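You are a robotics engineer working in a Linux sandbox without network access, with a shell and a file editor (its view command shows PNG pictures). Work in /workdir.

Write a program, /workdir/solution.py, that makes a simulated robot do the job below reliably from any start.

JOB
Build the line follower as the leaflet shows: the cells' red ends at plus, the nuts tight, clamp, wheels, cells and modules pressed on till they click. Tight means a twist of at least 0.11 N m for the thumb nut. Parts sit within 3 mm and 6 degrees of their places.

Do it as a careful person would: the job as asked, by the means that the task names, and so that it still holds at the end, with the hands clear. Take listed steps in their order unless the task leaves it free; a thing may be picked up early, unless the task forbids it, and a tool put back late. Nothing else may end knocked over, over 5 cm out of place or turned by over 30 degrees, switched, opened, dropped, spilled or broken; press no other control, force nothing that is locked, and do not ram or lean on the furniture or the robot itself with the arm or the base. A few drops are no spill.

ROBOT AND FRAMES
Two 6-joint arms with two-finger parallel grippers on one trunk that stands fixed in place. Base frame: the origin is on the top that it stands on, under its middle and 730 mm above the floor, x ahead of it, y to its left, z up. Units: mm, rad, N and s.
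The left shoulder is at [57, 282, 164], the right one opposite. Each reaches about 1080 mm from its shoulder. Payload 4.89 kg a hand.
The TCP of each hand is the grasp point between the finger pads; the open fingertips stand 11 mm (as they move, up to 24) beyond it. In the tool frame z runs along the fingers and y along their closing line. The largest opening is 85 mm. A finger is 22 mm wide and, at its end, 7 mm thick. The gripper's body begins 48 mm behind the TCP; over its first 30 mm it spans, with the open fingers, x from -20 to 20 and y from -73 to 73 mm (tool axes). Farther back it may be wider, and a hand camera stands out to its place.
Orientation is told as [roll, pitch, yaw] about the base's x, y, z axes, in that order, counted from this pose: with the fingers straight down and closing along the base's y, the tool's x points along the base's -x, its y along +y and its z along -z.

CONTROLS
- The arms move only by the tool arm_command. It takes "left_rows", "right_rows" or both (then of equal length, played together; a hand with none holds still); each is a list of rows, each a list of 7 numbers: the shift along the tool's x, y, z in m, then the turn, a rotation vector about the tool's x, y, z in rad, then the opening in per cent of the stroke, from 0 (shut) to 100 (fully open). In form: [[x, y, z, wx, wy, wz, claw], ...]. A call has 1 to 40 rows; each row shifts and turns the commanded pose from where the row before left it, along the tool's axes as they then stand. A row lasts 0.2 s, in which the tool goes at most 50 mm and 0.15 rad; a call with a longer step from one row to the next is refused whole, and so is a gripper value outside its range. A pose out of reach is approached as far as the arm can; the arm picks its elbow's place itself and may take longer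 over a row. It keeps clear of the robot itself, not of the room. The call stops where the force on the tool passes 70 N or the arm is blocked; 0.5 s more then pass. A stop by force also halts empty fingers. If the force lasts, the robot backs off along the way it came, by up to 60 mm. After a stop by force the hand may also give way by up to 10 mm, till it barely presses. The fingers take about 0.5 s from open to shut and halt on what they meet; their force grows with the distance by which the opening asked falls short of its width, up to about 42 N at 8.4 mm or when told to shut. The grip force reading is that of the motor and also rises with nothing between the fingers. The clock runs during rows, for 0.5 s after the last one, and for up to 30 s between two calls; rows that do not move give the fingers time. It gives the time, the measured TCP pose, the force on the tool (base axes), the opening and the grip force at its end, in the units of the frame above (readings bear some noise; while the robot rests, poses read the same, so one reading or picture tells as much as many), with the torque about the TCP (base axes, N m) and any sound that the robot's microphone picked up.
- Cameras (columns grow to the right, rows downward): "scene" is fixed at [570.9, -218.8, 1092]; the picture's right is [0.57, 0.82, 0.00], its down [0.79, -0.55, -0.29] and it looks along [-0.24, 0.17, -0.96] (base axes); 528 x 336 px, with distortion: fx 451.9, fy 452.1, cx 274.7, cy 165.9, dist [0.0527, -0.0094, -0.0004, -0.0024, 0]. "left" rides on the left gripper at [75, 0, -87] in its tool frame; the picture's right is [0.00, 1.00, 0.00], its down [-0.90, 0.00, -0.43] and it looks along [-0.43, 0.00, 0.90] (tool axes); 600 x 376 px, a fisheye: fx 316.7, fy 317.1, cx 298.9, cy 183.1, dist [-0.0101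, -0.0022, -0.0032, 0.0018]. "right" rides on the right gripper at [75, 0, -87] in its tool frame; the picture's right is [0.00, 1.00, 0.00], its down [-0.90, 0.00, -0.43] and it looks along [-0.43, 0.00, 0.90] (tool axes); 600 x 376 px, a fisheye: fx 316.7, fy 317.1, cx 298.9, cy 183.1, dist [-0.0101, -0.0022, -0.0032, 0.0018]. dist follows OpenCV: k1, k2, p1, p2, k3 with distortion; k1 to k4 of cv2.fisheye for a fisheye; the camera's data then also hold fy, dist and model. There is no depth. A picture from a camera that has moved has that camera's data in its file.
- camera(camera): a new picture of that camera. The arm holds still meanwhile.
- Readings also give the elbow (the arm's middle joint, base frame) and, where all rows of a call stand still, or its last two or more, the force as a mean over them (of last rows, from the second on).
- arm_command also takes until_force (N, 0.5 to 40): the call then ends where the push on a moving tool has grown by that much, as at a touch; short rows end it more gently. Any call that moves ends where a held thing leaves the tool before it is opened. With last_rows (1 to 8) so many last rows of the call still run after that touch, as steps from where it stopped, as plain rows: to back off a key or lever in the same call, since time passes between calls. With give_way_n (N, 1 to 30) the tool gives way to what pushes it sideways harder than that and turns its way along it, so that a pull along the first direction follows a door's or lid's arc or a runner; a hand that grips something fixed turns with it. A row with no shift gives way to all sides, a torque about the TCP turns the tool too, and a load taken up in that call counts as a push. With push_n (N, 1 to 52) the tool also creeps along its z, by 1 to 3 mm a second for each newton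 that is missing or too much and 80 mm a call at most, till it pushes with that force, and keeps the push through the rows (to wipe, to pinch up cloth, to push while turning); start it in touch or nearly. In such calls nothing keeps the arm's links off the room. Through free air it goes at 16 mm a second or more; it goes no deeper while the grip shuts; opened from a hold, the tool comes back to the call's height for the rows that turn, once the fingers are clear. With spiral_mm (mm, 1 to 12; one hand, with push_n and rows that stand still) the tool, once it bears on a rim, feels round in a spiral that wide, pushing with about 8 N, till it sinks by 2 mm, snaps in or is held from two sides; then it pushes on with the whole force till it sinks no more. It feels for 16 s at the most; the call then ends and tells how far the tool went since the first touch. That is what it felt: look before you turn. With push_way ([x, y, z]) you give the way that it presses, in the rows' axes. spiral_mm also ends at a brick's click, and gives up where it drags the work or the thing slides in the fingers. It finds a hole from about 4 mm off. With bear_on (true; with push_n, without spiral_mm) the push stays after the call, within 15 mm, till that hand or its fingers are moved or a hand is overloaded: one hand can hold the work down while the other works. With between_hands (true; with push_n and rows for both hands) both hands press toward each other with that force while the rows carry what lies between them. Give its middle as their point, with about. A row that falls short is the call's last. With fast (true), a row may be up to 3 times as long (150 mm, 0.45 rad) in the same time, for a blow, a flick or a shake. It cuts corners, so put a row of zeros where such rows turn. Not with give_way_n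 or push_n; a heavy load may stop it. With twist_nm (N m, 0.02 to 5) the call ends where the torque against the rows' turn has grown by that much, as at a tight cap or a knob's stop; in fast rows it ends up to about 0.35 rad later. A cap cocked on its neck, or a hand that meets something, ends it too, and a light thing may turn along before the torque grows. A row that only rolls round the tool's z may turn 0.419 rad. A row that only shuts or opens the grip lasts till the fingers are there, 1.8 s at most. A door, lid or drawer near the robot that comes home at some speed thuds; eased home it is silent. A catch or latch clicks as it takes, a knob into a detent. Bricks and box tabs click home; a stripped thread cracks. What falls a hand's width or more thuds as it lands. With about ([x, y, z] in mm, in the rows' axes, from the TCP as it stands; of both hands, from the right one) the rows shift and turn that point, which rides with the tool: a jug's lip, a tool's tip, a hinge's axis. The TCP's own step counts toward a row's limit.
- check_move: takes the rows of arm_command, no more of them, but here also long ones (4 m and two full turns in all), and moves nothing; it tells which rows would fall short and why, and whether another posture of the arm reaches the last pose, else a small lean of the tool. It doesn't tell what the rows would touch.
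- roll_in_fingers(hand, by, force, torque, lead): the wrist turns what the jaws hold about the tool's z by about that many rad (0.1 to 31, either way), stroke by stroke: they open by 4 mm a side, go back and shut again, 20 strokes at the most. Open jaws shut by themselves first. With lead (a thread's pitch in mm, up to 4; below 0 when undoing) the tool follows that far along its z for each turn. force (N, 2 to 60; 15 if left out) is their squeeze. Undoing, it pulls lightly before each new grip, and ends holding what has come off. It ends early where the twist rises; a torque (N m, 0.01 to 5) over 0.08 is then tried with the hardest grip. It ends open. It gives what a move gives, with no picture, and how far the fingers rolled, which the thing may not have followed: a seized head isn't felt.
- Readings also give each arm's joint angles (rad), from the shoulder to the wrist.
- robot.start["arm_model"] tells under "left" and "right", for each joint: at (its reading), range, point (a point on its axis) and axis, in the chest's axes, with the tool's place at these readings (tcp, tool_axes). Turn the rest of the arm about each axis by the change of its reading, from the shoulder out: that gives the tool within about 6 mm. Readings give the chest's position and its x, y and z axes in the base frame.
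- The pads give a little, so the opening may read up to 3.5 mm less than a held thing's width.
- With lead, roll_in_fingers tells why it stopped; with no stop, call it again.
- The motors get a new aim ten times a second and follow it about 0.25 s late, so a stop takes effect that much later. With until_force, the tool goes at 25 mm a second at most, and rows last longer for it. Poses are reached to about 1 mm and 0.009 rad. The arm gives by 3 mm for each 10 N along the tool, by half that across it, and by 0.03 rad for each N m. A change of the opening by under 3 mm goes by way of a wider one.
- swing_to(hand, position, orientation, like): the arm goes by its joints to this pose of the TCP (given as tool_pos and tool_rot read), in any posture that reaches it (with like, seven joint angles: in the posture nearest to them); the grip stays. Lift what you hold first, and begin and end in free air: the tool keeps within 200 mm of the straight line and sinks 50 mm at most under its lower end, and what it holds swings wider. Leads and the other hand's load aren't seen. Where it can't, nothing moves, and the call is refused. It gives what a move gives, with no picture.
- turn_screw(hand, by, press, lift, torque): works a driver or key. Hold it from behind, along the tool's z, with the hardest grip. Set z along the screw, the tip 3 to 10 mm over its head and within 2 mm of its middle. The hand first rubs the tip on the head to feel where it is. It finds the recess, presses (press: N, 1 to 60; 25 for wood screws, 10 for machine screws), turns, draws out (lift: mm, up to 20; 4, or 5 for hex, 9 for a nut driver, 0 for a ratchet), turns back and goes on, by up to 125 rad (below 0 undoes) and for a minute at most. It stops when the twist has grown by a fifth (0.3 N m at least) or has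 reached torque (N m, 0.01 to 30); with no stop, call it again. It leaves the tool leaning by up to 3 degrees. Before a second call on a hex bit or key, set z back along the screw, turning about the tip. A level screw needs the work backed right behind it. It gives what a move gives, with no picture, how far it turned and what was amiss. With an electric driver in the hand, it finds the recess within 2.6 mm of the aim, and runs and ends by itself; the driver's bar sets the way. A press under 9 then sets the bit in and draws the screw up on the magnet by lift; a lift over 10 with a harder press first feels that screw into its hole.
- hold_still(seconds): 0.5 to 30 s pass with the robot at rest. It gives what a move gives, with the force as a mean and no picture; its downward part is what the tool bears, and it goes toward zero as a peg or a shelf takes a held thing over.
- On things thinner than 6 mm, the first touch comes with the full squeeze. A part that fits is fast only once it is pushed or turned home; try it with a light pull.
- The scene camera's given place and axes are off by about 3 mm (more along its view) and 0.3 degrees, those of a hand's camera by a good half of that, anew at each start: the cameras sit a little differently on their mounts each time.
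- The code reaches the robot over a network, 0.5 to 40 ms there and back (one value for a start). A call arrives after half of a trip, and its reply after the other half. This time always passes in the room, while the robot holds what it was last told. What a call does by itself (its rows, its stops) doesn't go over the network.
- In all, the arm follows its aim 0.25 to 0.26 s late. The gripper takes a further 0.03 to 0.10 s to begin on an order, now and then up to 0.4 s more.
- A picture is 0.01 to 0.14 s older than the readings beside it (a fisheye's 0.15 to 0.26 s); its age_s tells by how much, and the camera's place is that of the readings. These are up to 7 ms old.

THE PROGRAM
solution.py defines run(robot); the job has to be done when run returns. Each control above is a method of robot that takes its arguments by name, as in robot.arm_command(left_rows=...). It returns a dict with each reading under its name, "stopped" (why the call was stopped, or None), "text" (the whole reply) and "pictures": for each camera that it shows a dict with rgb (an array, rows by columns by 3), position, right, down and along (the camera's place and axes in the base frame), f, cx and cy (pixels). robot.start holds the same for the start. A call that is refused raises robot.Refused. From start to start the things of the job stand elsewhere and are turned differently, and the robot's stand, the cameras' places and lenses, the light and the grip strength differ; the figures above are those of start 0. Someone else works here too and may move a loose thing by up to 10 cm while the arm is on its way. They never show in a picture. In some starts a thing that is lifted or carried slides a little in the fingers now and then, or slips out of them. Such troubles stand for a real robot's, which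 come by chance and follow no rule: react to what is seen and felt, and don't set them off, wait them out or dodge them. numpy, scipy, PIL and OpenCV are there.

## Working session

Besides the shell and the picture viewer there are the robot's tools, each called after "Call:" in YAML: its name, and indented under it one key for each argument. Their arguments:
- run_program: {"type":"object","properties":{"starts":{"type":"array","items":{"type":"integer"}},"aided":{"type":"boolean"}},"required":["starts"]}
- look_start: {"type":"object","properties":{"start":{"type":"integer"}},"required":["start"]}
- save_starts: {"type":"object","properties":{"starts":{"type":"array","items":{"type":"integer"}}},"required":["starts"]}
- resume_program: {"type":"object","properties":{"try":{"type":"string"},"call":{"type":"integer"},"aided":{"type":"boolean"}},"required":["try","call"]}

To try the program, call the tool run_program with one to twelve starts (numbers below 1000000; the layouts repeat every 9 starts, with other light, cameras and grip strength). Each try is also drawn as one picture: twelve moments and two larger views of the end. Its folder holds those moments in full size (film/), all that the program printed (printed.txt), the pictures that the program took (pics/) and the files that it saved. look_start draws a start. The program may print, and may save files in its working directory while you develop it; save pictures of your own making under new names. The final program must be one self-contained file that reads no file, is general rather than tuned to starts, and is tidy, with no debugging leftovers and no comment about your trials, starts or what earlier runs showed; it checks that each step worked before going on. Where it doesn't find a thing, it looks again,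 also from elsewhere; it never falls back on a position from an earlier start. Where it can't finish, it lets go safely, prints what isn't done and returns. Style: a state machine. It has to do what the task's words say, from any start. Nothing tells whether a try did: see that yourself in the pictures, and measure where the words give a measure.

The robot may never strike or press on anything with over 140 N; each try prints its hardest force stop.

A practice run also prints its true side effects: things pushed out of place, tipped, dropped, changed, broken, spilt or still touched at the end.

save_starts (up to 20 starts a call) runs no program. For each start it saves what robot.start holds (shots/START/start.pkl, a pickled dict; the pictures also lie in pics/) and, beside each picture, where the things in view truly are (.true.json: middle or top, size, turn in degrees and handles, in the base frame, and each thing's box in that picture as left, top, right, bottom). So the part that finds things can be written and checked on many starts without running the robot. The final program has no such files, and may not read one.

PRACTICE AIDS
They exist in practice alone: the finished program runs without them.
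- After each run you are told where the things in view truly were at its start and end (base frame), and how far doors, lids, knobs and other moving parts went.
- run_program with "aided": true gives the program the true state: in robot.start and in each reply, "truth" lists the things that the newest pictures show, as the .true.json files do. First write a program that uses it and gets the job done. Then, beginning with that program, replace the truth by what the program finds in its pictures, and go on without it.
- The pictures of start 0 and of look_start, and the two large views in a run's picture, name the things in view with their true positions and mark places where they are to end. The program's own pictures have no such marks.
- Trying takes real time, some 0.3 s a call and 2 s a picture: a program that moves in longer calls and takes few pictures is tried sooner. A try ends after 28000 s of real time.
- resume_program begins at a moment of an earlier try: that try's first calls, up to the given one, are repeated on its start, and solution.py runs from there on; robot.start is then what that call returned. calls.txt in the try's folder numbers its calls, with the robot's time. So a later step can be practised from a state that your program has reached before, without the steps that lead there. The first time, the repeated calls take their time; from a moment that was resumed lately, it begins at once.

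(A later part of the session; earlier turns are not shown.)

Call:
run_program:
  starts: [10,11,12,13,14,15,16,17,18,19,20,21]
  aided: true

```text
start 10: the program ran to its end; ended at 256 s after 147 calls; force stops 0; side effects: none; picture: runs/024_start10/film.png
truly, at the start (base frame, mm): drive motor middle [203.0, -171.0, 20.0], turned 135.0 degrees; drive motor middle [482.0, 108.0, 20.0], turned 135.0 degrees; top deck middle [81.0, -209.0, 17.0], turned 45.0 degrees; deck pillar middle [173.0, -350.0, 27.0], turned 45.0 degrees; deck pillar middle [210.0, -313.0, 27.0], turned 45.0 degrees; deck pillar middle [247.0, -276.0, 27.0], turned 45.0 degrees; deck pillar middle [284.0, -240.0, 27.0], turned 45.0 degrees; motor clamp middle [468.0, 281.0, 14.0], turned 45.0 degrees; drive wheel middle [125.0, -100.0, 37.0], turned 135.0 degrees; drive wheel middle [411.0, 186.0, 37.0], turned 135.0 degrees; robot cell middle [508.0, 242.0, 18.0], turned 45.0 degrees; robot cell middle [547.0, 203.0, 18.0], turned -135.0 degrees; line sensor middle [336.0, -187.0, 15.0], turned 45.0 degrees; thumb nut middle [562.0, 18.0, 16.0], turned 45.0 degrees; thumb nut middle [599.0, 54.0, 16.0], turned 45.0 degrees; thumb nut middle [636.0, 91.0, 16.0], turned 45.0 degrees
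truly, at the end (base frame, mm): drive motor middle [280.0, -24.0, 39.0], turned 134.0 degrees; drive motor middle [335.0, 31.0, 39.0], turned 135.0 degrees; top deck middle [81.0, -209.0, 17.0], turned 45.0 degrees; deck pillar middle [173.0, -350.0, 27.0], turned 45.0 degrees; deck pillar middle [210.0, -313.0, 27.0], turned 45.0 degrees; deck pillar middle [247.0, -276.0, 27.0], turned 45.0 degrees; deck pillar middle [284.0, -240.0, 27.0], turned 45.0 degrees; motor clamp middle [306.0, 3.0, 65.0], turned 45.0 degrees; drive wheel middle [125.0, -100.0, 37.0], turned 135.0 degrees; drive wheel middle [411.0, 186.0, 37.0], turned 135.0 degrees; robot cell middle [508.0, 242.0, 18.0], turned 45.0 degrees; robot cell middle [547.0, 203.0, 18.0], turned -135.0 degrees; line sensor middle [336.0, -187.0, 15.0], turned 45.0 degrees; thumb nut middle [562.0, 18.0, 16.0], turned 45.0 degrees; thumb nut middle [599.0, 54.0, 16.0], turned 45.0 degrees; thumb nut middle [636.0, 91.0, 16.0], turned 45.0 degrees
carry: the motor slipped out
carry: the clamp slipped out
choose: there is no way to take the clamp
choose: there is no way to take the clamp
choose: there is no way to take the clamp
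choose: there is no way to take the clamp
Not done: clamp, first wheel, second wheel, line sensor, cell 1, cell 2, pillar 1, pillar 2, pillar 3, pillar 4, top deck, thumb nut 1, thumb nut 2, thumb nut 3, thumb nut 4, sonar, motor driver, controller

start 11: the program ran to its end; ended at 893 s after 499 calls; force stops 0; side effects: none; picture: runs/024_start11/film.png
truly, at the start (base frame, mm): drive motor middle [274.0, -100.0, 20.0], turned 135.0 degrees; drive motor middle [553.0, 179.0, 20.0], turned 135.0 degrees; top deck middle [152.0, -138.0, 17.0], turned 45.0 degrees; deck pillar middle [244.0, -279.0, 27.0], turned 45.0 degrees; deck pillar middle [281.0, -243.0, 27.0], turned 45.0 degrees; deck pillar middle [317.0, -206.0, 27.0], turned 45.0 degrees; deck pillar middle [354.0, -169.0, 27.0], turned 45.0 degrees; motor clamp middle [539.0, 352.0, 14.0], turned 45.0 degrees; drive wheel middle [196.0, -30.0, 37.0], turned 135.0 degrees; drive wheel middle [482.0, 257.0, 37.0], turned 135.0 degrees; robot cell middle [578.0, 313.0, 18.0], turned 45.0 degrees; robot cell middle [617.0, 274.0, 18.0], turned -135.0 degrees; line sensor middle [407.0, -117.0, 15.0], turned 45.0 degrees; thumb nut middle [633.0, 88.0, 16.0], turned 45.0 degrees; thumb nut middle [670.0, 125.0, 16.0], turned 45.0 degrees; thumb nut middle [706.0, 162.0, 16.0], turned 45.0 degrees
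truly, at the end (base frame, mm): drive motor middle [350.0, 46.0, 39.0], turned 136.0 degrees; drive motor middle [405.0, 103.0, 39.0], turned 136.0 degrees; top deck middle [398.0, 53.0, 71.0], turned 45.0 degrees; deck pillar middle [475.0, 25.0, 46.0], turned 65.0 degrees; deck pillar middle [428.0, -23.0, 46.0], turned 67.0 degrees; deck pillar middle [370.0, 129.0, 46.0], turned -6.0 degrees; deck pillar middle [322.0, 80.0, 46.0], turned 75.0 degrees; motor clamp middle [378.0, 74.0, 56.0], turned 45.0 degrees; drive wheel middle [324.0, 47.0, 39.0], turned 135.0 degrees; drive wheel middle [403.0, 129.0, 39.0], turned 136.0 degrees; robot cell middle [415.0, 38.0, 39.0], turned 45.0 degrees; robot cell middle [437.0, 16.0, 40.0], turned 45.0 degrees; line sensor middle [469.0, -16.0, 34.0], turned 46.0 degrees; thumb nut middle [580.0, 265.0, 20.0], turned -121.0 degrees; thumb nut middle [323.0, 81.0, 75.0], turned 34.0 degrees; thumb nut middle [706.0, 162.0, 16.0], turned 45.0 degrees
grasp: the cell slipped out
carry: the pillar slipped out
carry: the thumb nut slipped out
choose: there is no way to take the thumb nut 2
choose: there is no way to take the thumb nut 2
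choose: there is no way to take the thumb nut 2
choose: there is no way to take the thumb nut 2
Not done: thumb nut 2, thumb nut 3, thumb nut 4, sonar, motor driver, controller

start 12: the program ran to its end; ended at 707 s after 433 calls; force stops 0; side effects: none; picture: runs/024_start12/film.png
truly, at the start (base frame, mm): drive motor middle [203.0, -171.0, 20.0], turned 135.0 degrees; drive motor middle [482.0, 108.0, 20.0], turned 135.0 degrees; top deck middle [81.0, -209.0, 17.0], turned 45.0 degrees; deck pillar middle [173.0, -350.0, 27.0], turned 45.0 degrees; deck pillar middle [210.0, -313.0, 27.0], turned 45.0 degrees; deck pillar middle [247.0, -276.0, 27.0], turned 45.0 degrees; deck pillar middle [284.0, -240.0, 27.0], turned 45.0 degrees; motor clamp middle [468.0, 281.0, 14.0], turned 45.0 degrees; drive wheel middle [125.0, -100.0, 37.0], turned 135.0 degrees; drive wheel middle [411.0, 186.0, 37.0], turned 135.0 degrees; robot cell middle [508.0, 242.0, 18.0], turned 45.0 degrees; robot cell middle [547.0, 203.0, 18.0], turned -135.0 degrees; line sensor middle [336.0, -187.0, 15.0], turned 45.0 degrees; thumb nut middle [562.0, 18.0, 16.0], turned 45.0 degrees; thumb nut middle [599.0, 54.0, 16.0], turned 45.0 degrees; thumb nut middle [636.0, 91.0, 16.0], turned 45.0 degrees
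truly, at the end (base frame, mm): drive motor middle [279.0, -25.0, 39.0], turned 135.0 degrees; drive motor middle [336.0, 32.0, 39.0], turned 135.0 degrees; top deck middle [329.0, -18.0, 72.0], turned 45.0 degrees; deck pillar middle [300.0, 58.0, 46.0], turned -136.0 degrees; deck pillar middle [253.0, 11.0, 46.0], turned 62.0 degrees; motor clamp middle [307.0, 3.0, 57.0], turned 46.0 degrees; drive wheel middle [254.0, -23.0, 38.0], turned 135.0 degrees; drive wheel middle [334.0, 58.0, 38.0], turned 136.0 degrees; robot cell middle [345.0, -33.0, 40.0], turned 46.0 degrees; robot cell middle [367.0, -55.0, 39.0], turned 46.0 degrees; line sensor middle [399.0, -87.0, 34.0], turned 45.0 degrees; thumb nut middle [562.0, 18.0, 16.0], turned 45.0 degrees; thumb nut middle [599.0, 54.0, 16.0], turned 45.0 degrees; thumb nut middle [636.0, 91.0, 16.0], turned 45.0 degrees; thumb nut middle [672.0, 128.0, 16.0], turned 45.0 degrees; robot controller middle [595.0, 154.0, 20.0], turned 135.0 degrees
carry: the arm did not get there
carry: the arm did not get there
carry: the top deck slipped out
choose: there is no way to take the top deck
choose: there is no way to take the top deck
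choose: there is no way to take the top deck
choose: there is no way to take the top deck
Not done: top deck, thumb nut 1, thumb nut 2, thumb nut 3, thumb nut 4, sonar, motor driver, controller

start 13: the program ran to its end; ended at 157 s after 78 calls; force stops 0; side effects: none; picture: runs/024_start13/film.png
truly, at the start (base frame, mm): drive motor middle [203.0, -171.0, 20.0], turned 135.0 degrees; drive motor middle [482.0, 108.0, 20.0], turned 135.0 degrees; top deck middle [81.0, -209.0, 17.0], turned 45.0 degrees; deck pillar middle [173.0, -350.0, 27.0], turned 45.0 degrees; deck pillar middle [210.0, -313.0, 27.0], turned 45.0 degrees; deck pillar middle [247.0, -276.0, 27.0], turned 45.0 degrees; deck pillar middle [284.0, -240.0, 27.0], turned 45.0 degrees; motor clamp middle [468.0, 281.0, 14.0], turned 45.0 degrees; drive wheel middle [125.0, -100.0, 37.0], turned 135.0 degrees; drive wheel middle [411.0, 186.0, 37.0], turned 135.0 degrees; robot cell middle [508.0, 242.0, 18.0], turned 45.0 degrees; robot cell middle [547.0, 203.0, 18.0], turned -135.0 degrees; line sensor middle [336.0, -187.0, 15.0], turned 45.0 degrees; thumb nut middle [562.0, 18.0, 16.0], turned 45.0 degrees; thumb nut middle [599.0, 54.0, 16.0], turned 45.0 degrees; thumb nut middle [636.0, 91.0, 16.0], turned 45.0 degrees
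truly, at the end (base frame, mm): drive motor middle [280.0, -23.0, 39.0], turned 135.0 degrees; drive motor middle [482.0, 108.0, 20.0], turned 135.0 degrees; top deck middle [81.0, -209.0, 17.0], turned 45.0 degrees; deck pillar middle [173.0, -350.0, 27.0], turned 45.0 degrees; deck pillar middle [210.0, -313.0, 27.0], turned 45.0 degrees; deck pillar middle [247.0, -276.0, 27.0], turned 45.0 degrees; deck pillar middle [284.0, -240.0, 27.0], turned 45.0 degrees; motor clamp middle [468.0, 281.0, 14.0], turned 45.0 degrees; drive wheel middle [125.0, -100.0, 37.0], turned 135.0 degrees; drive wheel middle [411.0, 186.0, 37.0], turned 135.0 degrees; robot cell middle [508.0, 242.0, 18.0], turned 45.0 degrees; robot cell middle [547.0, 203.0, 18.0], turned -135.0 degrees; line sensor middle [336.0, -187.0, 15.0], turned 45.0 degrees; thumb nut middle [562.0, 18.0, 16.0], turned 45.0 degrees; thumb nut middle [599.0, 54.0, 16.0], turned 45.0 degrees; thumb nut middle [636.0, 91.0, 16.0], turned 45.0 degrees
carry: the motor slipped out
choose: there is no way to take the first motor
choose: there is no way to take the first motor
choose: there is no way to take the first motor
choose: there is no way to take the first motor
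Not done: first motor, second motor, clamp, first wheel, second wheel, line sensor, cell 1, cell 2, pillar 1, pillar 2, pillar 3, pillar 4, top deck, thumb nut 1, thumb nut 2, thumb nut 3, thumb nut 4, sonar, motor driver, controller

start 14: the program ran to its end; ended at 1457 s after 787 calls; force stops 0; side effects: none; picture: runs/024_start14/film.png
truly, at the start (base frame, mm): drive motor middle [274.0, -100.0, 20.0], turned 135.0 degrees; drive motor middle [553.0, 179.0, 20.0], turned 135.0 degrees; top deck middle [152.0, -138.0, 17.0], turned 45.0 degrees; deck pillar middle [244.0, -279.0, 27.0], turned 45.0 degrees; deck pillar middle [281.0, -243.0, 27.0], turned 45.0 degrees; deck pillar middle [317.0, -206.0, 27.0], turned 45.0 degrees; deck pillar middle [354.0, -169.0, 27.0], turned 45.0 degrees; motor clamp middle [539.0, 352.0, 14.0], turned 45.0 degrees; drive wheel middle [196.0, -30.0, 37.0], turned 135.0 degrees; drive wheel middle [482.0, 257.0, 37.0], turned 135.0 degrees; robot cell middle [578.0, 313.0, 18.0], turned 45.0 degrees; robot cell middle [617.0, 274.0, 18.0], turned -135.0 degrees; line sensor middle [407.0, -117.0, 15.0], turned 45.0 degrees; thumb nut middle [633.0, 88.0, 16.0], turned 45.0 degrees; thumb nut middle [670.0, 125.0, 16.0], turned 45.0 degrees; thumb nut middle [706.0, 162.0, 16.0], turned 45.0 degrees
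truly, at the end (base frame, mm): drive motor middle [349.0, 46.0, 39.0], turned 136.0 degrees; drive motor middle [404.0, 102.0, 39.0], turned 136.0 degrees; top deck middle [399.0, 53.0, 71.0], turned 46.0 degrees; deck pillar middle [323.0, 81.0, 46.0], turned 75.0 degrees; deck pillar middle [370.0, 129.0, 46.0], turned 12.0 degrees; motor clamp middle [378.0, 74.0, 56.0], turned 45.0 degrees; drive wheel middle [324.0, 48.0, 39.0], turned 135.0 degrees; drive wheel middle [402.0, 128.0, 39.0], turned 136.0 degrees; robot cell middle [415.0, 37.0, 39.0], turned 46.0 degrees; robot cell middle [437.0, 16.0, 40.0], turned 46.0 degrees; line sensor middle [469.0, -16.0, 34.0], turned 45.0 degrees; thumb nut middle [476.0, 25.0, 75.0], turned 16.0 degrees; thumb nut middle [428.0, -23.0, 75.0], turned -114.0 degrees; thumb nut middle [322.0, 80.0, 75.0], turned 107.0 degrees; thumb nut middle [370.0, 129.0, 75.0], turned -85.0 degrees; robot controller middle [399.0, 53.0, 80.0], turned 45.0 degrees
carry: the pillar slipped out
carry: the thumb nut slipped out
carry: the thumb nut slipped out
carry: the controller slipped out
choose: there is no way to take the controller
choose: there is no way to take the controller
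choose: there is no way to take the controller
choose: there is no way to take the controller
Not done: controller

start 15: the program ran to its end; ended at 406 s after 236 calls; force stops 0; side effects: none; picture: runs/024_start15/film.png
truly, at the start (base frame, mm): drive motor middle [203.0, -171.0, 20.0], turned 135.0 degrees; drive motor middle [482.0, 108.0, 20.0], turned 135.0 degrees; top deck middle [81.0, -209.0, 17.0], turned 45.0 degrees; deck pillar middle [173.0, -350.0, 27.0], turned 45.0 degrees; deck pillar middle [210.0, -313.0, 27.0], turned 45.0 degrees; deck pillar middle [247.0, -276.0, 27.0], turned 45.0 degrees; deck pillar middle [284.0, -240.0, 27.0], turned 45.0 degrees; motor clamp middle [468.0, 281.0, 14.0], turned 45.0 degrees; drive wheel middle [125.0, -100.0, 37.0], turned 135.0 degrees; drive wheel middle [411.0, 186.0, 37.0], turned 135.0 degrees; robot cell middle [508.0, 242.0, 18.0], turned 45.0 degrees; robot cell middle [547.0, 203.0, 18.0], turned -135.0 degrees; line sensor middle [336.0, -187.0, 15.0], turned 45.0 degrees; thumb nut middle [562.0, 18.0, 16.0], turned 45.0 degrees; thumb nut middle [599.0, 54.0, 16.0], turned 45.0 degrees; thumb nut middle [636.0, 91.0, 16.0], turned 45.0 degrees
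truly, at the end (base frame, mm): drive motor middle [279.0, -24.0, 39.0], turned 135.0 degrees; drive motor middle [334.0, 31.0, 39.0], turned 135.0 degrees; top deck middle [81.0, -209.0, 17.0], turned 45.0 degrees; deck pillar middle [173.0, -350.0, 27.0], turned 45.0 degrees; deck pillar middle [210.0, -313.0, 27.0], turned 45.0 degrees; deck pillar middle [247.0, -276.0, 27.0], turned 45.0 degrees; deck pillar middle [284.0, -240.0, 27.0], turned 45.0 degrees; motor clamp middle [307.0, 3.0, 56.0], turned 45.0 degrees; drive wheel middle [254.0, -23.0, 39.0], turned 135.0 degrees; drive wheel middle [332.0, 57.0, 39.0], turned 135.0 degrees; robot cell middle [508.0, 242.0, 18.0], turned 45.0 degrees; robot cell middle [547.0, 203.0, 18.0], turned -135.0 degrees; line sensor middle [398.0, -87.0, 36.0], turned 45.0 degrees; thumb nut middle [562.0, 18.0, 16.0], turned 45.0 degrees; thumb nut middle [599.0, 54.0, 16.0], turned 45.0 degrees; thumb nut middle [636.0, 91.0, 16.0], turned 45.0 degrees
carry: the motor slipped out
carry: the line sensor slipped out
choose: there is no way to take the line sensor
choose: there is no way to take the line sensor
choose: there is no way to take the line sensor
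choose: there is no way to take the line sensor
Not done: line sensor, cell 1, cell 2, pillar 1, pillar 2, pillar 3, pillar 4, top deck, thumb nut 1, thumb nut 2, thumb nut 3, thumb nut 4, sonar, motor driver, controller

start 16: the program ran to its end; ended at 752 s after 433 calls; force stops 0; side effects: none; picture: runs/024_start16/film.png
truly, at the start (base frame, mm): drive motor middle [203.0, -171.0, 20.0], turned 135.0 degrees; drive motor middle [482.0, 108.0, 20.0], turned 135.0 degrees; top deck middle [81.0, -209.0, 17.0], turned 45.0 degrees; deck pillar middle [173.0, -350.0, 27.0], turned 45.0 degrees; deck pillar middle [210.0, -313.0, 27.0], turned 45.0 degrees; deck pillar middle [247.0, -276.0, 27.0], turned 45.0 degrees; deck pillar middle [284.0, -240.0, 27.0], turned 45.0 degrees; motor clamp middle [468.0, 281.0, 14.0], turned 45.0 degrees; drive wheel middle [125.0, -100.0, 37.0], turned 135.0 degrees; drive wheel middle [411.0, 186.0, 37.0], turned 135.0 degrees; robot cell middle [508.0, 242.0, 18.0], turned 45.0 degrees; robot cell middle [547.0, 203.0, 18.0], turned -135.0 degrees; line sensor middle [336.0, -187.0, 15.0], turned 45.0 degrees; thumb nut middle [562.0, 18.0, 16.0], turned 45.0 degrees; thumb nut middle [599.0, 54.0, 16.0], turned 45.0 degrees; thumb nut middle [636.0, 91.0, 16.0], turned 45.0 degrees
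truly, at the end (base frame, mm): drive motor middle [280.0, -25.0, 39.0], turned 135.0 degrees; drive motor middle [335.0, 31.0, 39.0], turned 135.0 degrees; top deck middle [329.0, -18.0, 72.0], turned 45.0 degrees; deck pillar middle [405.0, -46.0, 46.0], turned 66.0 degrees; deck pillar middle [358.0, -95.0, 46.0], turned 27.0 degrees; deck pillar middle [300.0, 58.0, 46.0], turned 50.0 degrees; deck pillar middle [253.0, 10.0, 46.0], turned 41.0 degrees; motor clamp middle [308.0, 3.0, 56.0], turned 45.0 degrees; drive wheel middle [254.0, -23.0, 39.0], turned 135.0 degrees; drive wheel middle [334.0, 57.0, 39.0], turned 135.0 degrees; robot cell middle [344.0, -34.0, 40.0], turned 45.0 degrees; robot cell middle [367.0, -56.0, 40.0], turned 45.0 degrees; line sensor middle [398.0, -87.0, 34.0], turned 45.0 degrees; thumb nut middle [253.0, 10.0, 75.0], turned 40.0 degrees; thumb nut middle [405.0, -46.0, 80.0], turned 50.0 degrees; thumb nut middle [636.0, 91.0, 16.0], turned 45.0 degrees
carry: the pillar slipped out
carry: the thumb nut slipped out
choose: there is no way to take the thumb nut 2
choose: there is no way to take the thumb nut 2
choose: there is no way to take the thumb nut 2
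choose: there is no way to take the thumb nut 2
Not done: thumb nut 2, thumb nut 3, thumb nut 4, sonar, motor driver, controller

start 17: the program ran to its end; ended at 384 s after 244 calls; force stops 0; side effects: none; picture: runs/024_start17/film.png
truly, at the start (base frame, mm): drive motor middle [203.0, -171.0, 20.0], turned 135.0 degrees; drive motor middle [482.0, 108.0, 20.0], turned 135.0 degrees; top deck middle [81.0, -209.0, 17.0], turned 45.0 degrees; deck pillar middle [173.0, -350.0, 27.0], turned 45.0 degrees; deck pillar middle [210.0, -313.0, 27.0], turned 45.0 degrees; deck pillar middle [247.0, -276.0, 27.0], turned 45.0 degrees; deck pillar middle [284.0, -240.0, 27.0], turned 45.0 degrees; motor clamp middle [468.0, 281.0, 14.0], turned 45.0 degrees; drive wheel middle [125.0, -100.0, 37.0], turned 135.0 degrees; drive wheel middle [411.0, 186.0, 37.0], turned 135.0 degrees; robot cell middle [508.0, 242.0, 18.0], turned 45.0 degrees; robot cell middle [547.0, 203.0, 18.0], turned -135.0 degrees; line sensor middle [336.0, -187.0, 15.0], turned 45.0 degrees; thumb nut middle [562.0, 18.0, 16.0], turned 45.0 degrees; thumb nut middle [599.0, 54.0, 16.0], turned 45.0 degrees; thumb nut middle [636.0, 91.0, 16.0], turned 45.0 degrees
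truly, at the end (base frame, mm): drive motor middle [279.0, -24.0, 39.0], turned 135.0 degrees; drive motor middle [334.0, 31.0, 39.0], turned 135.0 degrees; top deck middle [81.0, -209.0, 17.0], turned 45.0 degrees; deck pillar middle [173.0, -350.0, 27.0], turned 45.0 degrees; deck pillar middle [210.0, -313.0, 27.0], turned 45.0 degrees; deck pillar middle [247.0, -276.0, 27.0], turned 45.0 degrees; deck pillar middle [284.0, -240.0, 27.0], turned 45.0 degrees; motor clamp middle [307.0, 3.0, 56.0], turned 45.0 degrees; drive wheel middle [253.0, -22.0, 39.0], turned 135.0 degrees; drive wheel middle [333.0, 57.0, 39.0], turned 135.0 degrees; robot cell middle [344.0, -33.0, 39.0], turned 45.0 degrees; robot cell middle [366.0, -55.0, 45.0], turned 45.0 degrees; line sensor middle [398.0, -87.0, 34.0], turned 45.0 degrees; thumb nut middle [562.0, 18.0, 16.0], turned 45.0 degrees; thumb nut middle [599.0, 54.0, 16.0], turned 45.0 degrees; thumb nut middle [636.0, 91.0, 16.0], turned 45.0 degrees
carry: the cell slipped out
choose: there is no way to take the cell 2
choose: there is no way to take the cell 2
choose: there is no way to take the cell 2
choose: there is no way to take the cell 2
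Not done: cell 2, pillar 1, pillar 2, pillar 3, pillar 4, top deck, thumb nut 1, thumb nut 2, thumb nut 3, thumb nut 4, sonar, motor driver, controller

start 18: the program ran to its end; ended at 737 s after 431 calls; force stops 0; side effects: none; picture: runs/024_start18/film.png
truly, at the start (base frame, mm): drive motor middle [203.0, -171.0, 20.0], turned 135.0 degrees; drive motor middle [482.0, 108.0, 20.0], turned 135.0 degrees; top deck middle [81.0, -209.0, 17.0], turned 45.0 degrees; deck pillar middle [173.0, -350.0, 27.0], turned 45.0 degrees; deck pillar middle [210.0, -313.0, 27.0], turned 45.0 degrees; deck pillar middle [247.0, -276.0, 27.0], turned 45.0 degrees; deck pillar middle [284.0, -240.0, 27.0], turned 45.0 degrees; motor clamp middle [468.0, 281.0, 14.0], turned 45.0 degrees; drive wheel middle [125.0, -100.0, 37.0], turned 135.0 degrees; drive wheel middle [411.0, 186.0, 37.0], turned 135.0 degrees; robot cell middle [508.0, 242.0, 18.0], turned 45.0 degrees; robot cell middle [547.0, 203.0, 18.0], turned -135.0 degrees; line sensor middle [336.0, -187.0, 15.0], turned 45.0 degrees; thumb nut middle [562.0, 18.0, 16.0], turned 45.0 degrees; thumb nut middle [599.0, 54.0, 16.0], turned 45.0 degrees; thumb nut middle [636.0, 91.0, 16.0], turned 45.0 degrees
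truly, at the end (base frame, mm): drive motor middle [280.0, -24.0, 39.0], turned 135.0 degrees; drive motor middle [335.0, 32.0, 39.0], turned 135.0 degrees; top deck middle [328.0, -18.0, 71.0], turned 45.0 degrees; deck pillar middle [405.0, -45.0, 46.0], turned 52.0 degrees; deck pillar middle [357.0, -94.0, 46.0], turned 42.0 degrees; deck pillar middle [300.0, 59.0, 46.0], turned -129.0 degrees; deck pillar middle [252.0, 10.0, 46.0], turned 76.0 degrees; motor clamp middle [308.0, 4.0, 56.0], turned 45.0 degrees; drive wheel middle [254.0, -22.0, 39.0], turned 135.0 degrees; drive wheel middle [334.0, 58.0, 39.0], turned 135.0 degrees; robot cell middle [345.0, -33.0, 40.0], turned 45.0 degrees; robot cell middle [366.0, -55.0, 39.0], turned 45.0 degrees; line sensor middle [398.0, -86.0, 34.0], turned 45.0 degrees; thumb nut middle [562.0, 18.0, 16.0], turned 45.0 degrees; thumb nut middle [252.0, 11.0, 75.0], turned 37.0 degrees; thumb nut middle [636.0, 91.0, 16.0], turned 45.0 degrees
carry: the thumb nut slipped out
choose: there is no way to take the thumb nut 2
choose: there is no way to take the thumb nut 2
choose: there is no way to take the thumb nut 2
choose: there is no way to take the thumb nut 2
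Not done: thumb nut 2, thumb nut 3, thumb nut 4, sonar, motor driver, controller

start 19: the program ran to its end; ended at 449 s after 284 calls; force stops 0; side effects: none; picture: runs/024_start19/film.png
truly, at the start (base frame, mm): drive motor middle [203.0, -171.0, 20.0], turned 135.0 degrees; drive motor middle [482.0, 108.0, 20.0], turned 135.0 degrees; top deck middle [81.0, -209.0, 17.0], turned 45.0 degrees; deck pillar middle [173.0, -350.0, 27.0], turned 45.0 degrees; deck pillar middle [210.0, -313.0, 27.0], turned 45.0 degrees; deck pillar middle [247.0, -276.0, 27.0], turned 45.0 degrees; deck pillar middle [284.0, -240.0, 27.0], turned 45.0 degrees; motor clamp middle [468.0, 281.0, 14.0], turned 45.0 degrees; drive wheel middle [125.0, -100.0, 37.0], turned 135.0 degrees; drive wheel middle [411.0, 186.0, 37.0], turned 135.0 degrees; robot cell middle [508.0, 242.0, 18.0], turned 45.0 degrees; robot cell middle [547.0, 203.0, 18.0], turned -135.0 degrees; line sensor middle [336.0, -187.0, 15.0], turned 45.0 degrees; thumb nut middle [562.0, 18.0, 16.0], turned 45.0 degrees; thumb nut middle [599.0, 54.0, 16.0], turned 45.0 degrees; thumb nut middle [636.0, 91.0, 16.0], turned 45.0 degrees
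truly, at the end (base frame, mm): drive motor middle [279.0, -24.0, 39.0], turned 135.0 degrees; drive motor middle [335.0, 31.0, 39.0], turned 135.0 degrees; top deck middle [81.0, -209.0, 17.0], turned 45.0 degrees; deck pillar middle [173.0, -350.0, 27.0], turned 45.0 degrees; deck pillar middle [210.0, -313.0, 27.0], turned 45.0 degrees; deck pillar middle [247.0, -276.0, 27.0], turned 45.0 degrees; deck pillar middle [252.0, 10.0, 46.0], turned 52.0 degrees; motor clamp middle [307.0, 3.0, 56.0], turned 45.0 degrees; drive wheel middle [253.0, -22.0, 39.0], turned 135.0 degrees; drive wheel middle [333.0, 57.0, 39.0], turned 135.0 degrees; robot cell middle [344.0, -34.0, 40.0], turned 45.0 degrees; robot cell middle [366.0, -56.0, 39.0], turned 45.0 degrees; line sensor middle [398.0, -87.0, 34.0], turned 45.0 degrees; thumb nut middle [562.0, 18.0, 16.0], turned 45.0 degrees; thumb nut middle [599.0, 54.0, 16.0], turned 45.0 degrees; thumb nut middle [636.0, 91.0, 16.0], turned 45.0 degrees
carry: the arm did not get there
carry: the pillar slipped out
choose: there is no way to take the pillar 1
choose: there is no way to take the pillar 1
choose: there is no way to take the pillar 1
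choose: there is no way to take the pillar 1
Not done: pillar 1, pillar 2, pillar 3, pillar 4, top deck, thumb nut 1, thumb nut 2, thumb nut 3, thumb nut 4, sonar, motor driver, controller

start 20: the program ran to its end; ended at 576 s after 354 calls; force stops 0; side effects: none; picture: runs/024_start20/film.png
truly, at the start (base frame, mm): drive motor middle [274.0, -100.0, 20.0], turned 135.0 degrees; drive motor middle [553.0, 179.0, 20.0], turned 135.0 degrees; top deck middle [152.0, -138.0, 17.0], turned 45.0 degrees; deck pillar middle [244.0, -279.0, 27.0], turned 45.0 degrees; deck pillar middle [281.0, -243.0, 27.0], turned 45.0 degrees; deck pillar middle [317.0, -206.0, 27.0], turned 45.0 degrees; deck pillar middle [354.0, -169.0, 27.0], turned 45.0 degrees; motor clamp middle [539.0, 352.0, 14.0], turned 45.0 degrees; drive wheel middle [196.0, -30.0, 37.0], turned 135.0 degrees; drive wheel middle [482.0, 257.0, 37.0], turned 135.0 degrees; robot cell middle [578.0, 313.0, 18.0], turned 45.0 degrees; robot cell middle [617.0, 274.0, 18.0], turned -135.0 degrees; line sensor middle [407.0, -117.0, 15.0], turned 45.0 degrees; thumb nut middle [633.0, 88.0, 16.0], turned 45.0 degrees; thumb nut middle [670.0, 125.0, 16.0], turned 45.0 degrees; thumb nut middle [706.0, 162.0, 16.0], turned 45.0 degrees
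truly, at the end (base frame, mm): drive motor middle [351.0, 46.0, 39.0], turned 135.0 degrees; drive motor middle [406.0, 102.0, 39.0], turned 134.0 degrees; top deck middle [400.0, 53.0, 72.0], turned 45.0 degrees; deck pillar middle [428.0, -23.0, 46.0], turned 65.0 degrees; deck pillar middle [371.0, 130.0, 46.0], turned 38.0 degrees; deck pillar middle [323.0, 81.0, 46.0], turned 64.0 degrees; motor clamp middle [379.0, 74.0, 56.0], turned 45.0 degrees; drive wheel middle [325.0, 48.0, 39.0], turned 135.0 degrees; drive wheel middle [405.0, 128.0, 39.0], turned 134.0 degrees; robot cell middle [415.0, 37.0, 39.0], turned 45.0 degrees; robot cell middle [437.0, 15.0, 39.0], turned 45.0 degrees; line sensor middle [469.0, -17.0, 34.0], turned 45.0 degrees; thumb nut middle [633.0, 88.0, 16.0], turned 45.0 degrees; thumb nut middle [670.0, 125.0, 16.0], turned 45.0 degrees; thumb nut middle [706.0, 162.0, 16.0], turned 45.0 degrees; thumb nut middle [743.0, 199.0, 16.0], turned 45.0 degrees
carry: the top deck slipped out
choose: there is no way to take the top deck
choose: there is no way to take the top deck
choose: there is no way to take the top deck
choose: there is no way to take the top deck
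Not done: top deck, thumb nut 1, thumb nut 2, thumb nut 3, thumb nut 4, sonar, motor driver, controller

start 21: the program ran to its end; ended at 936 s after 515 calls; force stops 0; side effects: none; picture: runs/024_start21/film.png
truly, at the start (base frame, mm): drive motor middle [203.0, -171.0, 20.0], turned 135.0 degrees; drive motor middle [482.0, 108.0, 20.0], turned 135.0 degrees; top deck middle [81.0, -209.0, 17.0], turned 45.0 degrees; deck pillar middle [173.0, -350.0, 27.0], turned 45.0 degrees; deck pillar middle [210.0, -313.0, 27.0], turned 45.0 degrees; deck pillar middle [247.0, -276.0, 27.0], turned 45.0 degrees; deck pillar middle [284.0, -240.0, 27.0], turned 45.0 degrees; motor clamp middle [468.0, 281.0, 14.0], turned 45.0 degrees; drive wheel middle [125.0, -100.0, 37.0], turned 135.0 degrees; drive wheel middle [411.0, 186.0, 37.0], turned 135.0 degrees; robot cell middle [508.0, 242.0, 18.0], turned 45.0 degrees; robot cell middle [547.0, 203.0, 18.0], turned -135.0 degrees; line sensor middle [336.0, -187.0, 15.0], turned 45.0 degrees; thumb nut middle [562.0, 18.0, 16.0], turned 45.0 degrees; thumb nut middle [599.0, 54.0, 16.0], turned 45.0 degrees; thumb nut middle [636.0, 91.0, 16.0], turned 45.0 degrees
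truly, at the end (base frame, mm): drive motor middle [279.0, -24.0, 39.0], turned 135.0 degrees; drive motor middle [336.0, 32.0, 39.0], turned 135.0 degrees; top deck middle [329.0, -18.0, 71.0], turned 45.0 degrees; deck pillar middle [405.0, -47.0, 46.0], turned 51.0 degrees; deck pillar middle [301.0, 59.0, 46.0], turned -158.0 degrees; motor clamp middle [308.0, 4.0, 56.0], turned 45.0 degrees; drive wheel middle [254.0, -22.0, 39.0], turned 135.0 degrees; drive wheel middle [334.0, 57.0, 39.0], turned 135.0 degrees; robot cell middle [344.0, -33.0, 39.0], turned 45.0 degrees; robot cell middle [366.0, -55.0, 40.0], turned 45.0 degrees; line sensor middle [398.0, -87.0, 34.0], turned 46.0 degrees; thumb nut middle [405.0, -46.0, 75.0], turned 0.0 degrees; thumb nut middle [253.0, 11.0, 75.0], turned 39.0 degrees; thumb nut middle [636.0, 91.0, 16.0], turned 45.0 degrees; thumb nut middle [282.0, 82.0, 16.0], turned 19.0 degrees; robot controller middle [595.0, 154.0, 20.0], turned 135.0 degrees
carry: the thumb nut slipped out
grasp: the thumb nut is not between the fingers
grasp: the thumb nut slipped out
choose: there is no way to take the thumb nut 3
choose: there is no way to take the thumb nut 3
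Not done: thumb nut 3, thumb nut 4, sonar, motor driver, controller
```

```bash
cd /workdir; ls; ls dev src runs | head -120; wc -l src/*.py; cat dev/cfg.py; cat dev/lg.py
```

```text
dev
pics
runs
shots
solution.py
src
start0
v
dev:
__pycache__
ba.py
build.py
cam.py
cfg.py
chassis.json
d0.npy
d2.npy
ed.py
fit0.py
fit_chassis.py
fit_parts.py
harness.py
layout.py
lg.py
lib.py
m.py
m2.npy
mont.py
off.py
ortho.py
paints.pkl
pfit.py
phys.py
poses7.pkl
rd.py
stub.py
t1.py
t10.py
t11.py
t12.py
t13.py
t14.py
t15.py
t16.py
t17.py
t18.py
t19.py
t2.py
t20.py
t21.py
t22.py
t23.py
t24.py
t3.py
t30.py
t31.py
t32.py
t33.py
t34.py
t35.py
t36.py
t37.py
t4.py
t5.py
t6.py
t7.py
t8.py
t9.py
tz.py
xlib.py

runs:
002_start4
003_start0
004_start0
005_start0
006_start0
007_start2
008_start0
009_start0
010_start0
011_start0
012_start0
013_start0
014_start0
015_start0
016_start1
016_start2
017_start1
017_start2
017_start3
017_start4
017_start5
017_start7
017_start8
018_start1
019_start2
019_start3
020_start4
020_start5
021_start6
021_start7
021_start8
021_start9
022_start7
023_start7
024_start10
024_start11
024_start12
024_start13
024_start14
024_start15
024_start16
024_start17
024_start18
024_start19
024_start20
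024_start21

src:
a_geometry.py
b_camera.py
c_arm.py
d_kit.py
e_vision.py
f_search.py
g_plan.py
h_job.py
  175 src/a_geometry.py
   60 src/b_camera.py
  169 src/c_arm.py
  194 src/d_kit.py
  254 src/e_vision.py
  251 src/f_search.py
  240 src/g_plan.py
  412 src/h_job.py
 1755 total
DROP=0.2; OVER=0.65; FIRST=[0,0,3,6,9,12]; MOST_SETBACKS=4
"""compact log: python lg.py RUN [START] -> one line per step, anomalies in full"""
import sys,glob,re
import numpy as np
for d in sorted(glob.glob('/workdir/runs/%03d_start%s'%(int(sys.argv[1]),sys.argv[2] if len(sys.argv)>2 else '*'))):
    L=open(d+'/log.txt').read().split('\n'); print('==',d[-10:]); blocks=[]
    for l in L:
        if l.startswith('choose') and (not blocks or re.sub(' t=.*','',l)!=re.sub(' t=.*','',blocks[-1][0])): blocks.append([l])
        elif blocks: blocks[-1].append(l)
        elif l.startswith('!!'): print(l)
    out=[]
    for b in blocks:
        name=re.sub('choose | t=.*','',b[0]); txt='\n'.join(b); fl=[]
        for l in b:
            if l.startswith(('!!','Trace','  File')) or 'Error' in l or 'true slide' in l or 'forgot' in l or 'found' in l or ' call ' in l or 'aside' in l or 'DROP' in l or 'lost' in l: fl.append(re.sub(' +',' ',l)[:int(sys.argv[3]) if len(sys.argv)>3 else 90])
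            if 'in hand' in l:
                v=np.array(re.search(r'\[(.*?)\]',l).group(1).split(),float)
                if np.abs(v).max()>1.5: fl.append(l.strip())
        n=txt.count(' touch '); h=txt.count(' hover ')
        if fl or n>1 or h>1: out.append('  %s: touches %d hovers %d; '%(name,n,h)+';'.join(fl))
    print('\n'.join(out)); print('  last:',[l for l in L if 'real=' in l][-1])
```

```bash
cd /workdir; cat src/g_plan.py
```

```text
# ------------------------------------------------------------------------------------------------
# Planning: poses of the hand that are in reach and keep clear of things
# ------------------------------------------------------------------------------------------------

HOVER, SAG = 55.0, 7.0


class Bench:
    """What is known to stand on the table. Nests are where the parts lay at first."""

    def __init__(self, place):
        self.tray, self.chassis = Thing(TRAY, place), Thing(CHASSIS, place)
        self.fitted, self.loose, self.nests = {}, [], []

    @property
    def assembly(self):
        return [self.chassis, *self.fitted.values()]

    @property
    def ground(self):
        return self.tray.place[2] + FLOOR

    def wanted(self, kind):
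        return sum(seat.kind is kind and seat not in self.fitted for seat in SEATS)

    def missing(self):
        return [kind for kind in KINDS if sum(thing.kind is kind for thing in self.loose) < self.wanted(kind)]

    def vacant(self, kind, R, random):
        """A pose on the tray for a part that is turned like this: near the chassis, with room, and off the chocks."""
        chocks = [nest for nest in self.nests if nest.kind in (WHEEL, CELL)]
        low, high = self.bounds(self.assembly + self.loose + chocks)[:, :, :2]
        own = self.bounds([Thing(kind, pose(self.tray.place, R))])[:, :, :2]
        spots = combinations(range(-330, 331, 10), range(-140, 121, 10))
        near, far = spots + own[0].min(0), spots + own[1].max(0)
        room = np.linalg.norm(np.maximum(np.maximum(low - far[:, None], near[:, None] - high), 0), axis=2).min(1)
        edge = (TRAY.shape.half[0, :2] - np.maximum(-near, far)).min(1)
        merit = np.minimum(np.minimum(room, 40), 2 * edge) - 0.03 * np.linalg.norm(spots, axis=1) + random.uniform(0, 4, len(spots))
        return grounded(kind, pose(apply(self.tray.pose, [*spots[merit.argmax()], 0]), R), self.ground)

    def things(self, *but):
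        return [thing for thing in (self.tray, *self.assembly, *self.loose) if thing not in but]

    def under_leaflet(self, points):
        """How much higher the points would have to be to keep clear of the leaflet behind the tray."""
        local = apply(inverse(self.tray.pose), points)
        return ((local[:, 1] - 175) / 0.45 - local[:, 2] + 1e3 * np.minimum(local[:, 1] - 160, 0)).max()

    def bounds(self, things):
        """The lower and upper corners of boxes round all solids, in the tray's frame."""
        corners = []
        for thing in things:
            T, shape = inverse(self.tray.pose) @ thing.pose, thing.kind.shape
            centre, half = apply(T, shape.centre), shape.half @ np.abs(T[:3, :3]).T
            corners.append(np.stack([centre - half, centre + half]))
        return np.concatenate(corners, 1)


def lean(T):
    return np.degrees(np.arccos(np.clip(-T[..., 2, 2], -1, 1)))


def backed(tool, distance):
    return tool @ shift(z=-distance)


@functools.lru_cache(maxsize=None)
def holds(kind):
    """The ways to hold a part: the grip, the tool's pose in the part's frame, and a cost.

    To tip a part over, the hand comes at a slant and may hold it near a corner of the pads."""
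    found, tipping = [], combinations(combinations((0, 90, 180, 270), (35, 45, 55)).sum(1), [0], (-7, -3.5, 3.5, 7))
    for grip, side in itertools.product(kind.grips, BOTH if kind.round_axis is None else [1]):
        plain = combinations(range(0, 360, 10), {0, grip.spare / 2, grip.spare}, [0])
        for pitch, extra, aside in [*plain, *tipping]:
            y = side * grip.axis
            z = spin(y * np.radians(pitch)) @ np.roll(grip.axis, 1)
            place = grip.point + z * (grip.depth + extra - fingertip(grip.width)) + aside * np.cross(y, z)
            found.append((grip, pose(place, np.c_[np.cross(y, z), y, z]), grip.cost - extra + abs(aside)))
    return found


@dataclass
class Plan:
    """How to take a part, and where it is to go: to a seat, into which it may have fallen, or else onto the tray."""
    thing: Thing
    origin: np.ndarray
    grip: Grip
    hold: np.ndarray
    opening: float
    goal: np.ndarray
    release: float
    seat: Seat = None
    fallen_in: bool = False


class Planner:
    def __init__(self, arm, bench, camera, setbacks):
        self.arm, self.bench, self.camera, self.placings = arm, bench, camera, {}
        self.random, self.variety = np.random.default_rng(setbacks), 4 * setbacks

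    def strain(self, T):
        """A cost for leaning the tool, for bringing the wrist close to the shoulder and for winding it up.

        After setbacks some chance is added, so that other ways get tried."""
        wrist = T[..., :3, 3] - 242 * T[..., :3, 2] - self.arm.chain.point[0]
        radius = np.hypot(wrist[..., 0], wrist[..., 1])
        winding = wrap(np.arctan2(-T[..., 1, 0], -T[..., 0, 0]) - np.arctan2(wrist[..., 1], wrist[..., 0]))
        cost = lean(T) ** 2 / 60 + 0.15 * np.maximum(300 - radius, 0) + 0.4 * winding ** 2
        cost += self.random.uniform(0, self.variety, cost.shape)
        return np.where((radius > 255) & (lean(T) < 57), cost, np.inf)

    def free(self, tool, width, things):
        points, room = hand_points(round(width, 1))
        points = apply(tool, points)
        near = sorted(things, key=lambda thing: np.linalg.norm(thing.place - tool[:3, 3]))
        return self.bench.under_leaflet(points) < 0 < (points[:, 2] - room).min() and not any(
            thing.kind.shape.touches(apply(inverse(thing.pose), points), room)
            for thing in near if np.linalg.norm(thing.place - tool[:3, 3]) < thing.kind.shape.reach + 160)

    def viewpoint(self, target, distance, wish):
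        """The pose, turned as nearly as wished, that has the target in the middle of the picture."""
        leans = [np.zeros(3)] + [spin(Z * k * np.pi / 4) @ X * a for k in range(8) for a in (0.2, 0.4, 0.6)]
        yaw, wished_lean = yaw_and_lean(wish)
        sight = self.camera[:3, 3] + distance * self.camera[:3, 2]
        turns = [wish] + [upright(yaw + k * np.pi / 6, lean) for k in range(12) for lean in leans + [wished_lean]]
        poses = np.array([pose(target - R @ sight, R) for R in turns])
        cost = 0.3 * self.strain(poses) + 30 * np.linalg.norm(poses[:, :3, :3] - wish, axis=(1, 2))
        for i in np.argsort(cost)[:np.isfinite(cost).sum()]:
            T = poses[i]
            if self.rise(T, STROKE, None) <= 0 and self.arm.posture(T) is not None and self.arm.can_go(T):
                return T
        raise Trouble("no place to look from")

    def rise(self, tool, width, load):
        """How much higher the hand and its load would have to be to pass over everything."""
        bench, pieces = self.bench, hand_pieces(round(width))
        points = apply(tool, hand_points(round(width))[0])
        local, starts = apply(inverse(bench.tray.pose), points), np.cumsum([0] + [len(p) for p, _ in pieces[:-1]])
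        own = np.stack([np.minimum.reduceat(local, starts), np.maximum.reduceat(local, starts)])
        if load:
            own = np.concatenate([own, bench.bounds([Thing(load.kind, moved(tool @ load.pose, -SAG * Z))])], 1)
        low, high = bench.bounds(bench.things())
        over = ((own[0, :, None, :2] < high[:, :2] + 14) & (own[1, :, None, :2] > low[:, :2] - 14)).all(2)
        rises = (high[:, 2] - own[0, :, None, 2])[over]
        return max(rises.max(initial=FLOOR - own[0, :, 2].min()) + 11, bench.under_leaflet(points))

    def above(self, tool):
        """The pose, raised as far as the open hand needs to keep clear."""
        return moved(tool, Z * max(self.rise(tool, STROKE, None), 0))

    def route(self, goal, width, load=None):
        """Poses from where the hand is to the goal that pass low over everything."""
        arm, way = self.arm, [self.arm.aim]
        for corner in arm.sweep(arm.aim, arm.joints, goal):
            way += arm.line(way[-1], corner, 25)
        heights = np.array([T[2, 3] + max(self.rise(T, width, load), 0) for T in way])
        heights = np.max([heights, np.r_[heights[1:], 0], np.r_[0, heights[:-1]]], 0)
        heights = np.minimum(np.maximum.accumulate(heights), np.maximum.accumulate(heights[::-1])[::-1])
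        return [moved(T, Z * (height - T[2, 3])) for T, height in zip(way, heights)] + [goal]

    def opening(self, tool, grip, thing, margins):
        """The first of the openings at which the hand can come to this part and leave it, or None."""
        others = self.bench.things(thing)
        if not self.free(tool, grip.width, others):
            return None
        for margin in margins:
            width = min(grip.width + margin, STROKE)
            if all(self.free(backed(tool, d), width, others + [thing]) for d in (0, 12, 30)):
                return width
        return None

    def plan(self, things, goals, way=-Z):
        """The easiest way to bring one of these parts to one of the goals, or None."""
        kind, options = things[0].kind, []
        sources = [(thing, thing.pose @ turned) for thing in things for turned in likenesses(kind)]
        origins, goals = (np.array(a) for a in ([T for _, T in sources], [T @ S for T in goals for S in likenesses(kind)]))
        for grip, hold, cost in holds(kind):
            pick_cost, place_cost = self.strain(origins @ hold), self.strain(goals @ hold)
            options.append((cost + pick_cost.min() + place_cost.min(), grip, hold, pick_cost, place_cost))
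        best, least = None, np.inf
        for bound, grip, hold, pick_cost, place_cost in sorted(options, key=lambda option: option[0]):
            if bound > least - 2:
                break
            place = self.cheapest(place_cost, lambda i: self.placing(Thing(kind, goals[i]), grip, hold, way))
            pick = place and self.cheapest(pick_cost, lambda i: self.picking(sources[i][0], grip, origins[i] @ hold))
            if pick:
                cost = bound - pick_cost.min() - place_cost.min() + pick[0] + place[0]
                if cost < least:
                    thing, origin = sources[pick[1]]
                    least, best = cost, Plan(thing, origin, grip, hold, pick[2], goals[place[1]], place[2])
        return best

    def to_seat(self, things, seat):
        goal, way = self.bench.chassis.pose @ seat.pose, self.bench.chassis.pose[:3, :3] @ seat.way
        plan = self.plan(things, [goal], way)
        if plan:
            step = offset(seat.kind, plan.origin, goal)
            left, askew = step[:3] @ way, np.linalg.norm(step[3:])
            plan.seat, plan.fallen_in = seat, left < seat.engage and np.linalg.norm(step[:3] - left * way) < 2.5 and askew < 0.12
            plan.goal = moved(plan.origin, left * way) if plan.fallen_in else plan.goal
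        return plan

    def aside(self, things, seat):
        """A move to a place and side on the tray from which the part gets to its seat in the fewest moves."""
        kind = seat.kind
        stations = [Thing(kind, self.bench.vacant(kind, (turn(Z, heading) @ rest)[:3, :3], self.random))
                    for rest in rests(kind) for heading in np.add(headings(kind, rest, 90), self.random.uniform(0, 90))]
        nearer = [station for station in stations if self.to_seat([station], seat)]
        while nearer:
            goals, stations = [station.pose for station in nearer], [station for station in stations if station not in nearer]
            plan = self.plan(things, goals)
            if plan:
                return plan
            nearer = [station for station in stations if self.plan([station], goals)]
        return None

    @staticmethod
    def cheapest(costs, check):
        """The cost, index and opening of the cheapest choice that passes the check; narrow openings cost more."""
        for i in np.argsort(costs)[:min(np.isfinite(costs).sum(), 24)]:
            opening, penalty = check(i)
            if opening:
                return costs[i] + penalty, i, opening
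        return None

    def picking(self, thing, grip, tool):
        opening = self.opening(tool, grip, thing, (18, 11, 6))
        if opening and self.arm.can_work(backed(tool, HOVER), tool, moved(tool, 40 * Z)):
            return opening, 0.5 * (min(grip.width + 18, STROKE) - opening)
        return None, 0

    def placing(self, thing, grip, hold, way):
        tool, key = thing.pose @ hold, thing.pose.tobytes() + hold.tobytes()
        if key not in self.placings:
            opening = self.opening(tool, grip, thing, (5, 3.6))
            self.placings[key] = opening and self.arm.can_work(moved(tool, 60 * Z - 15 * way), tool, backed(tool, HOVER)) and opening
        return self.placings[key], 0
```

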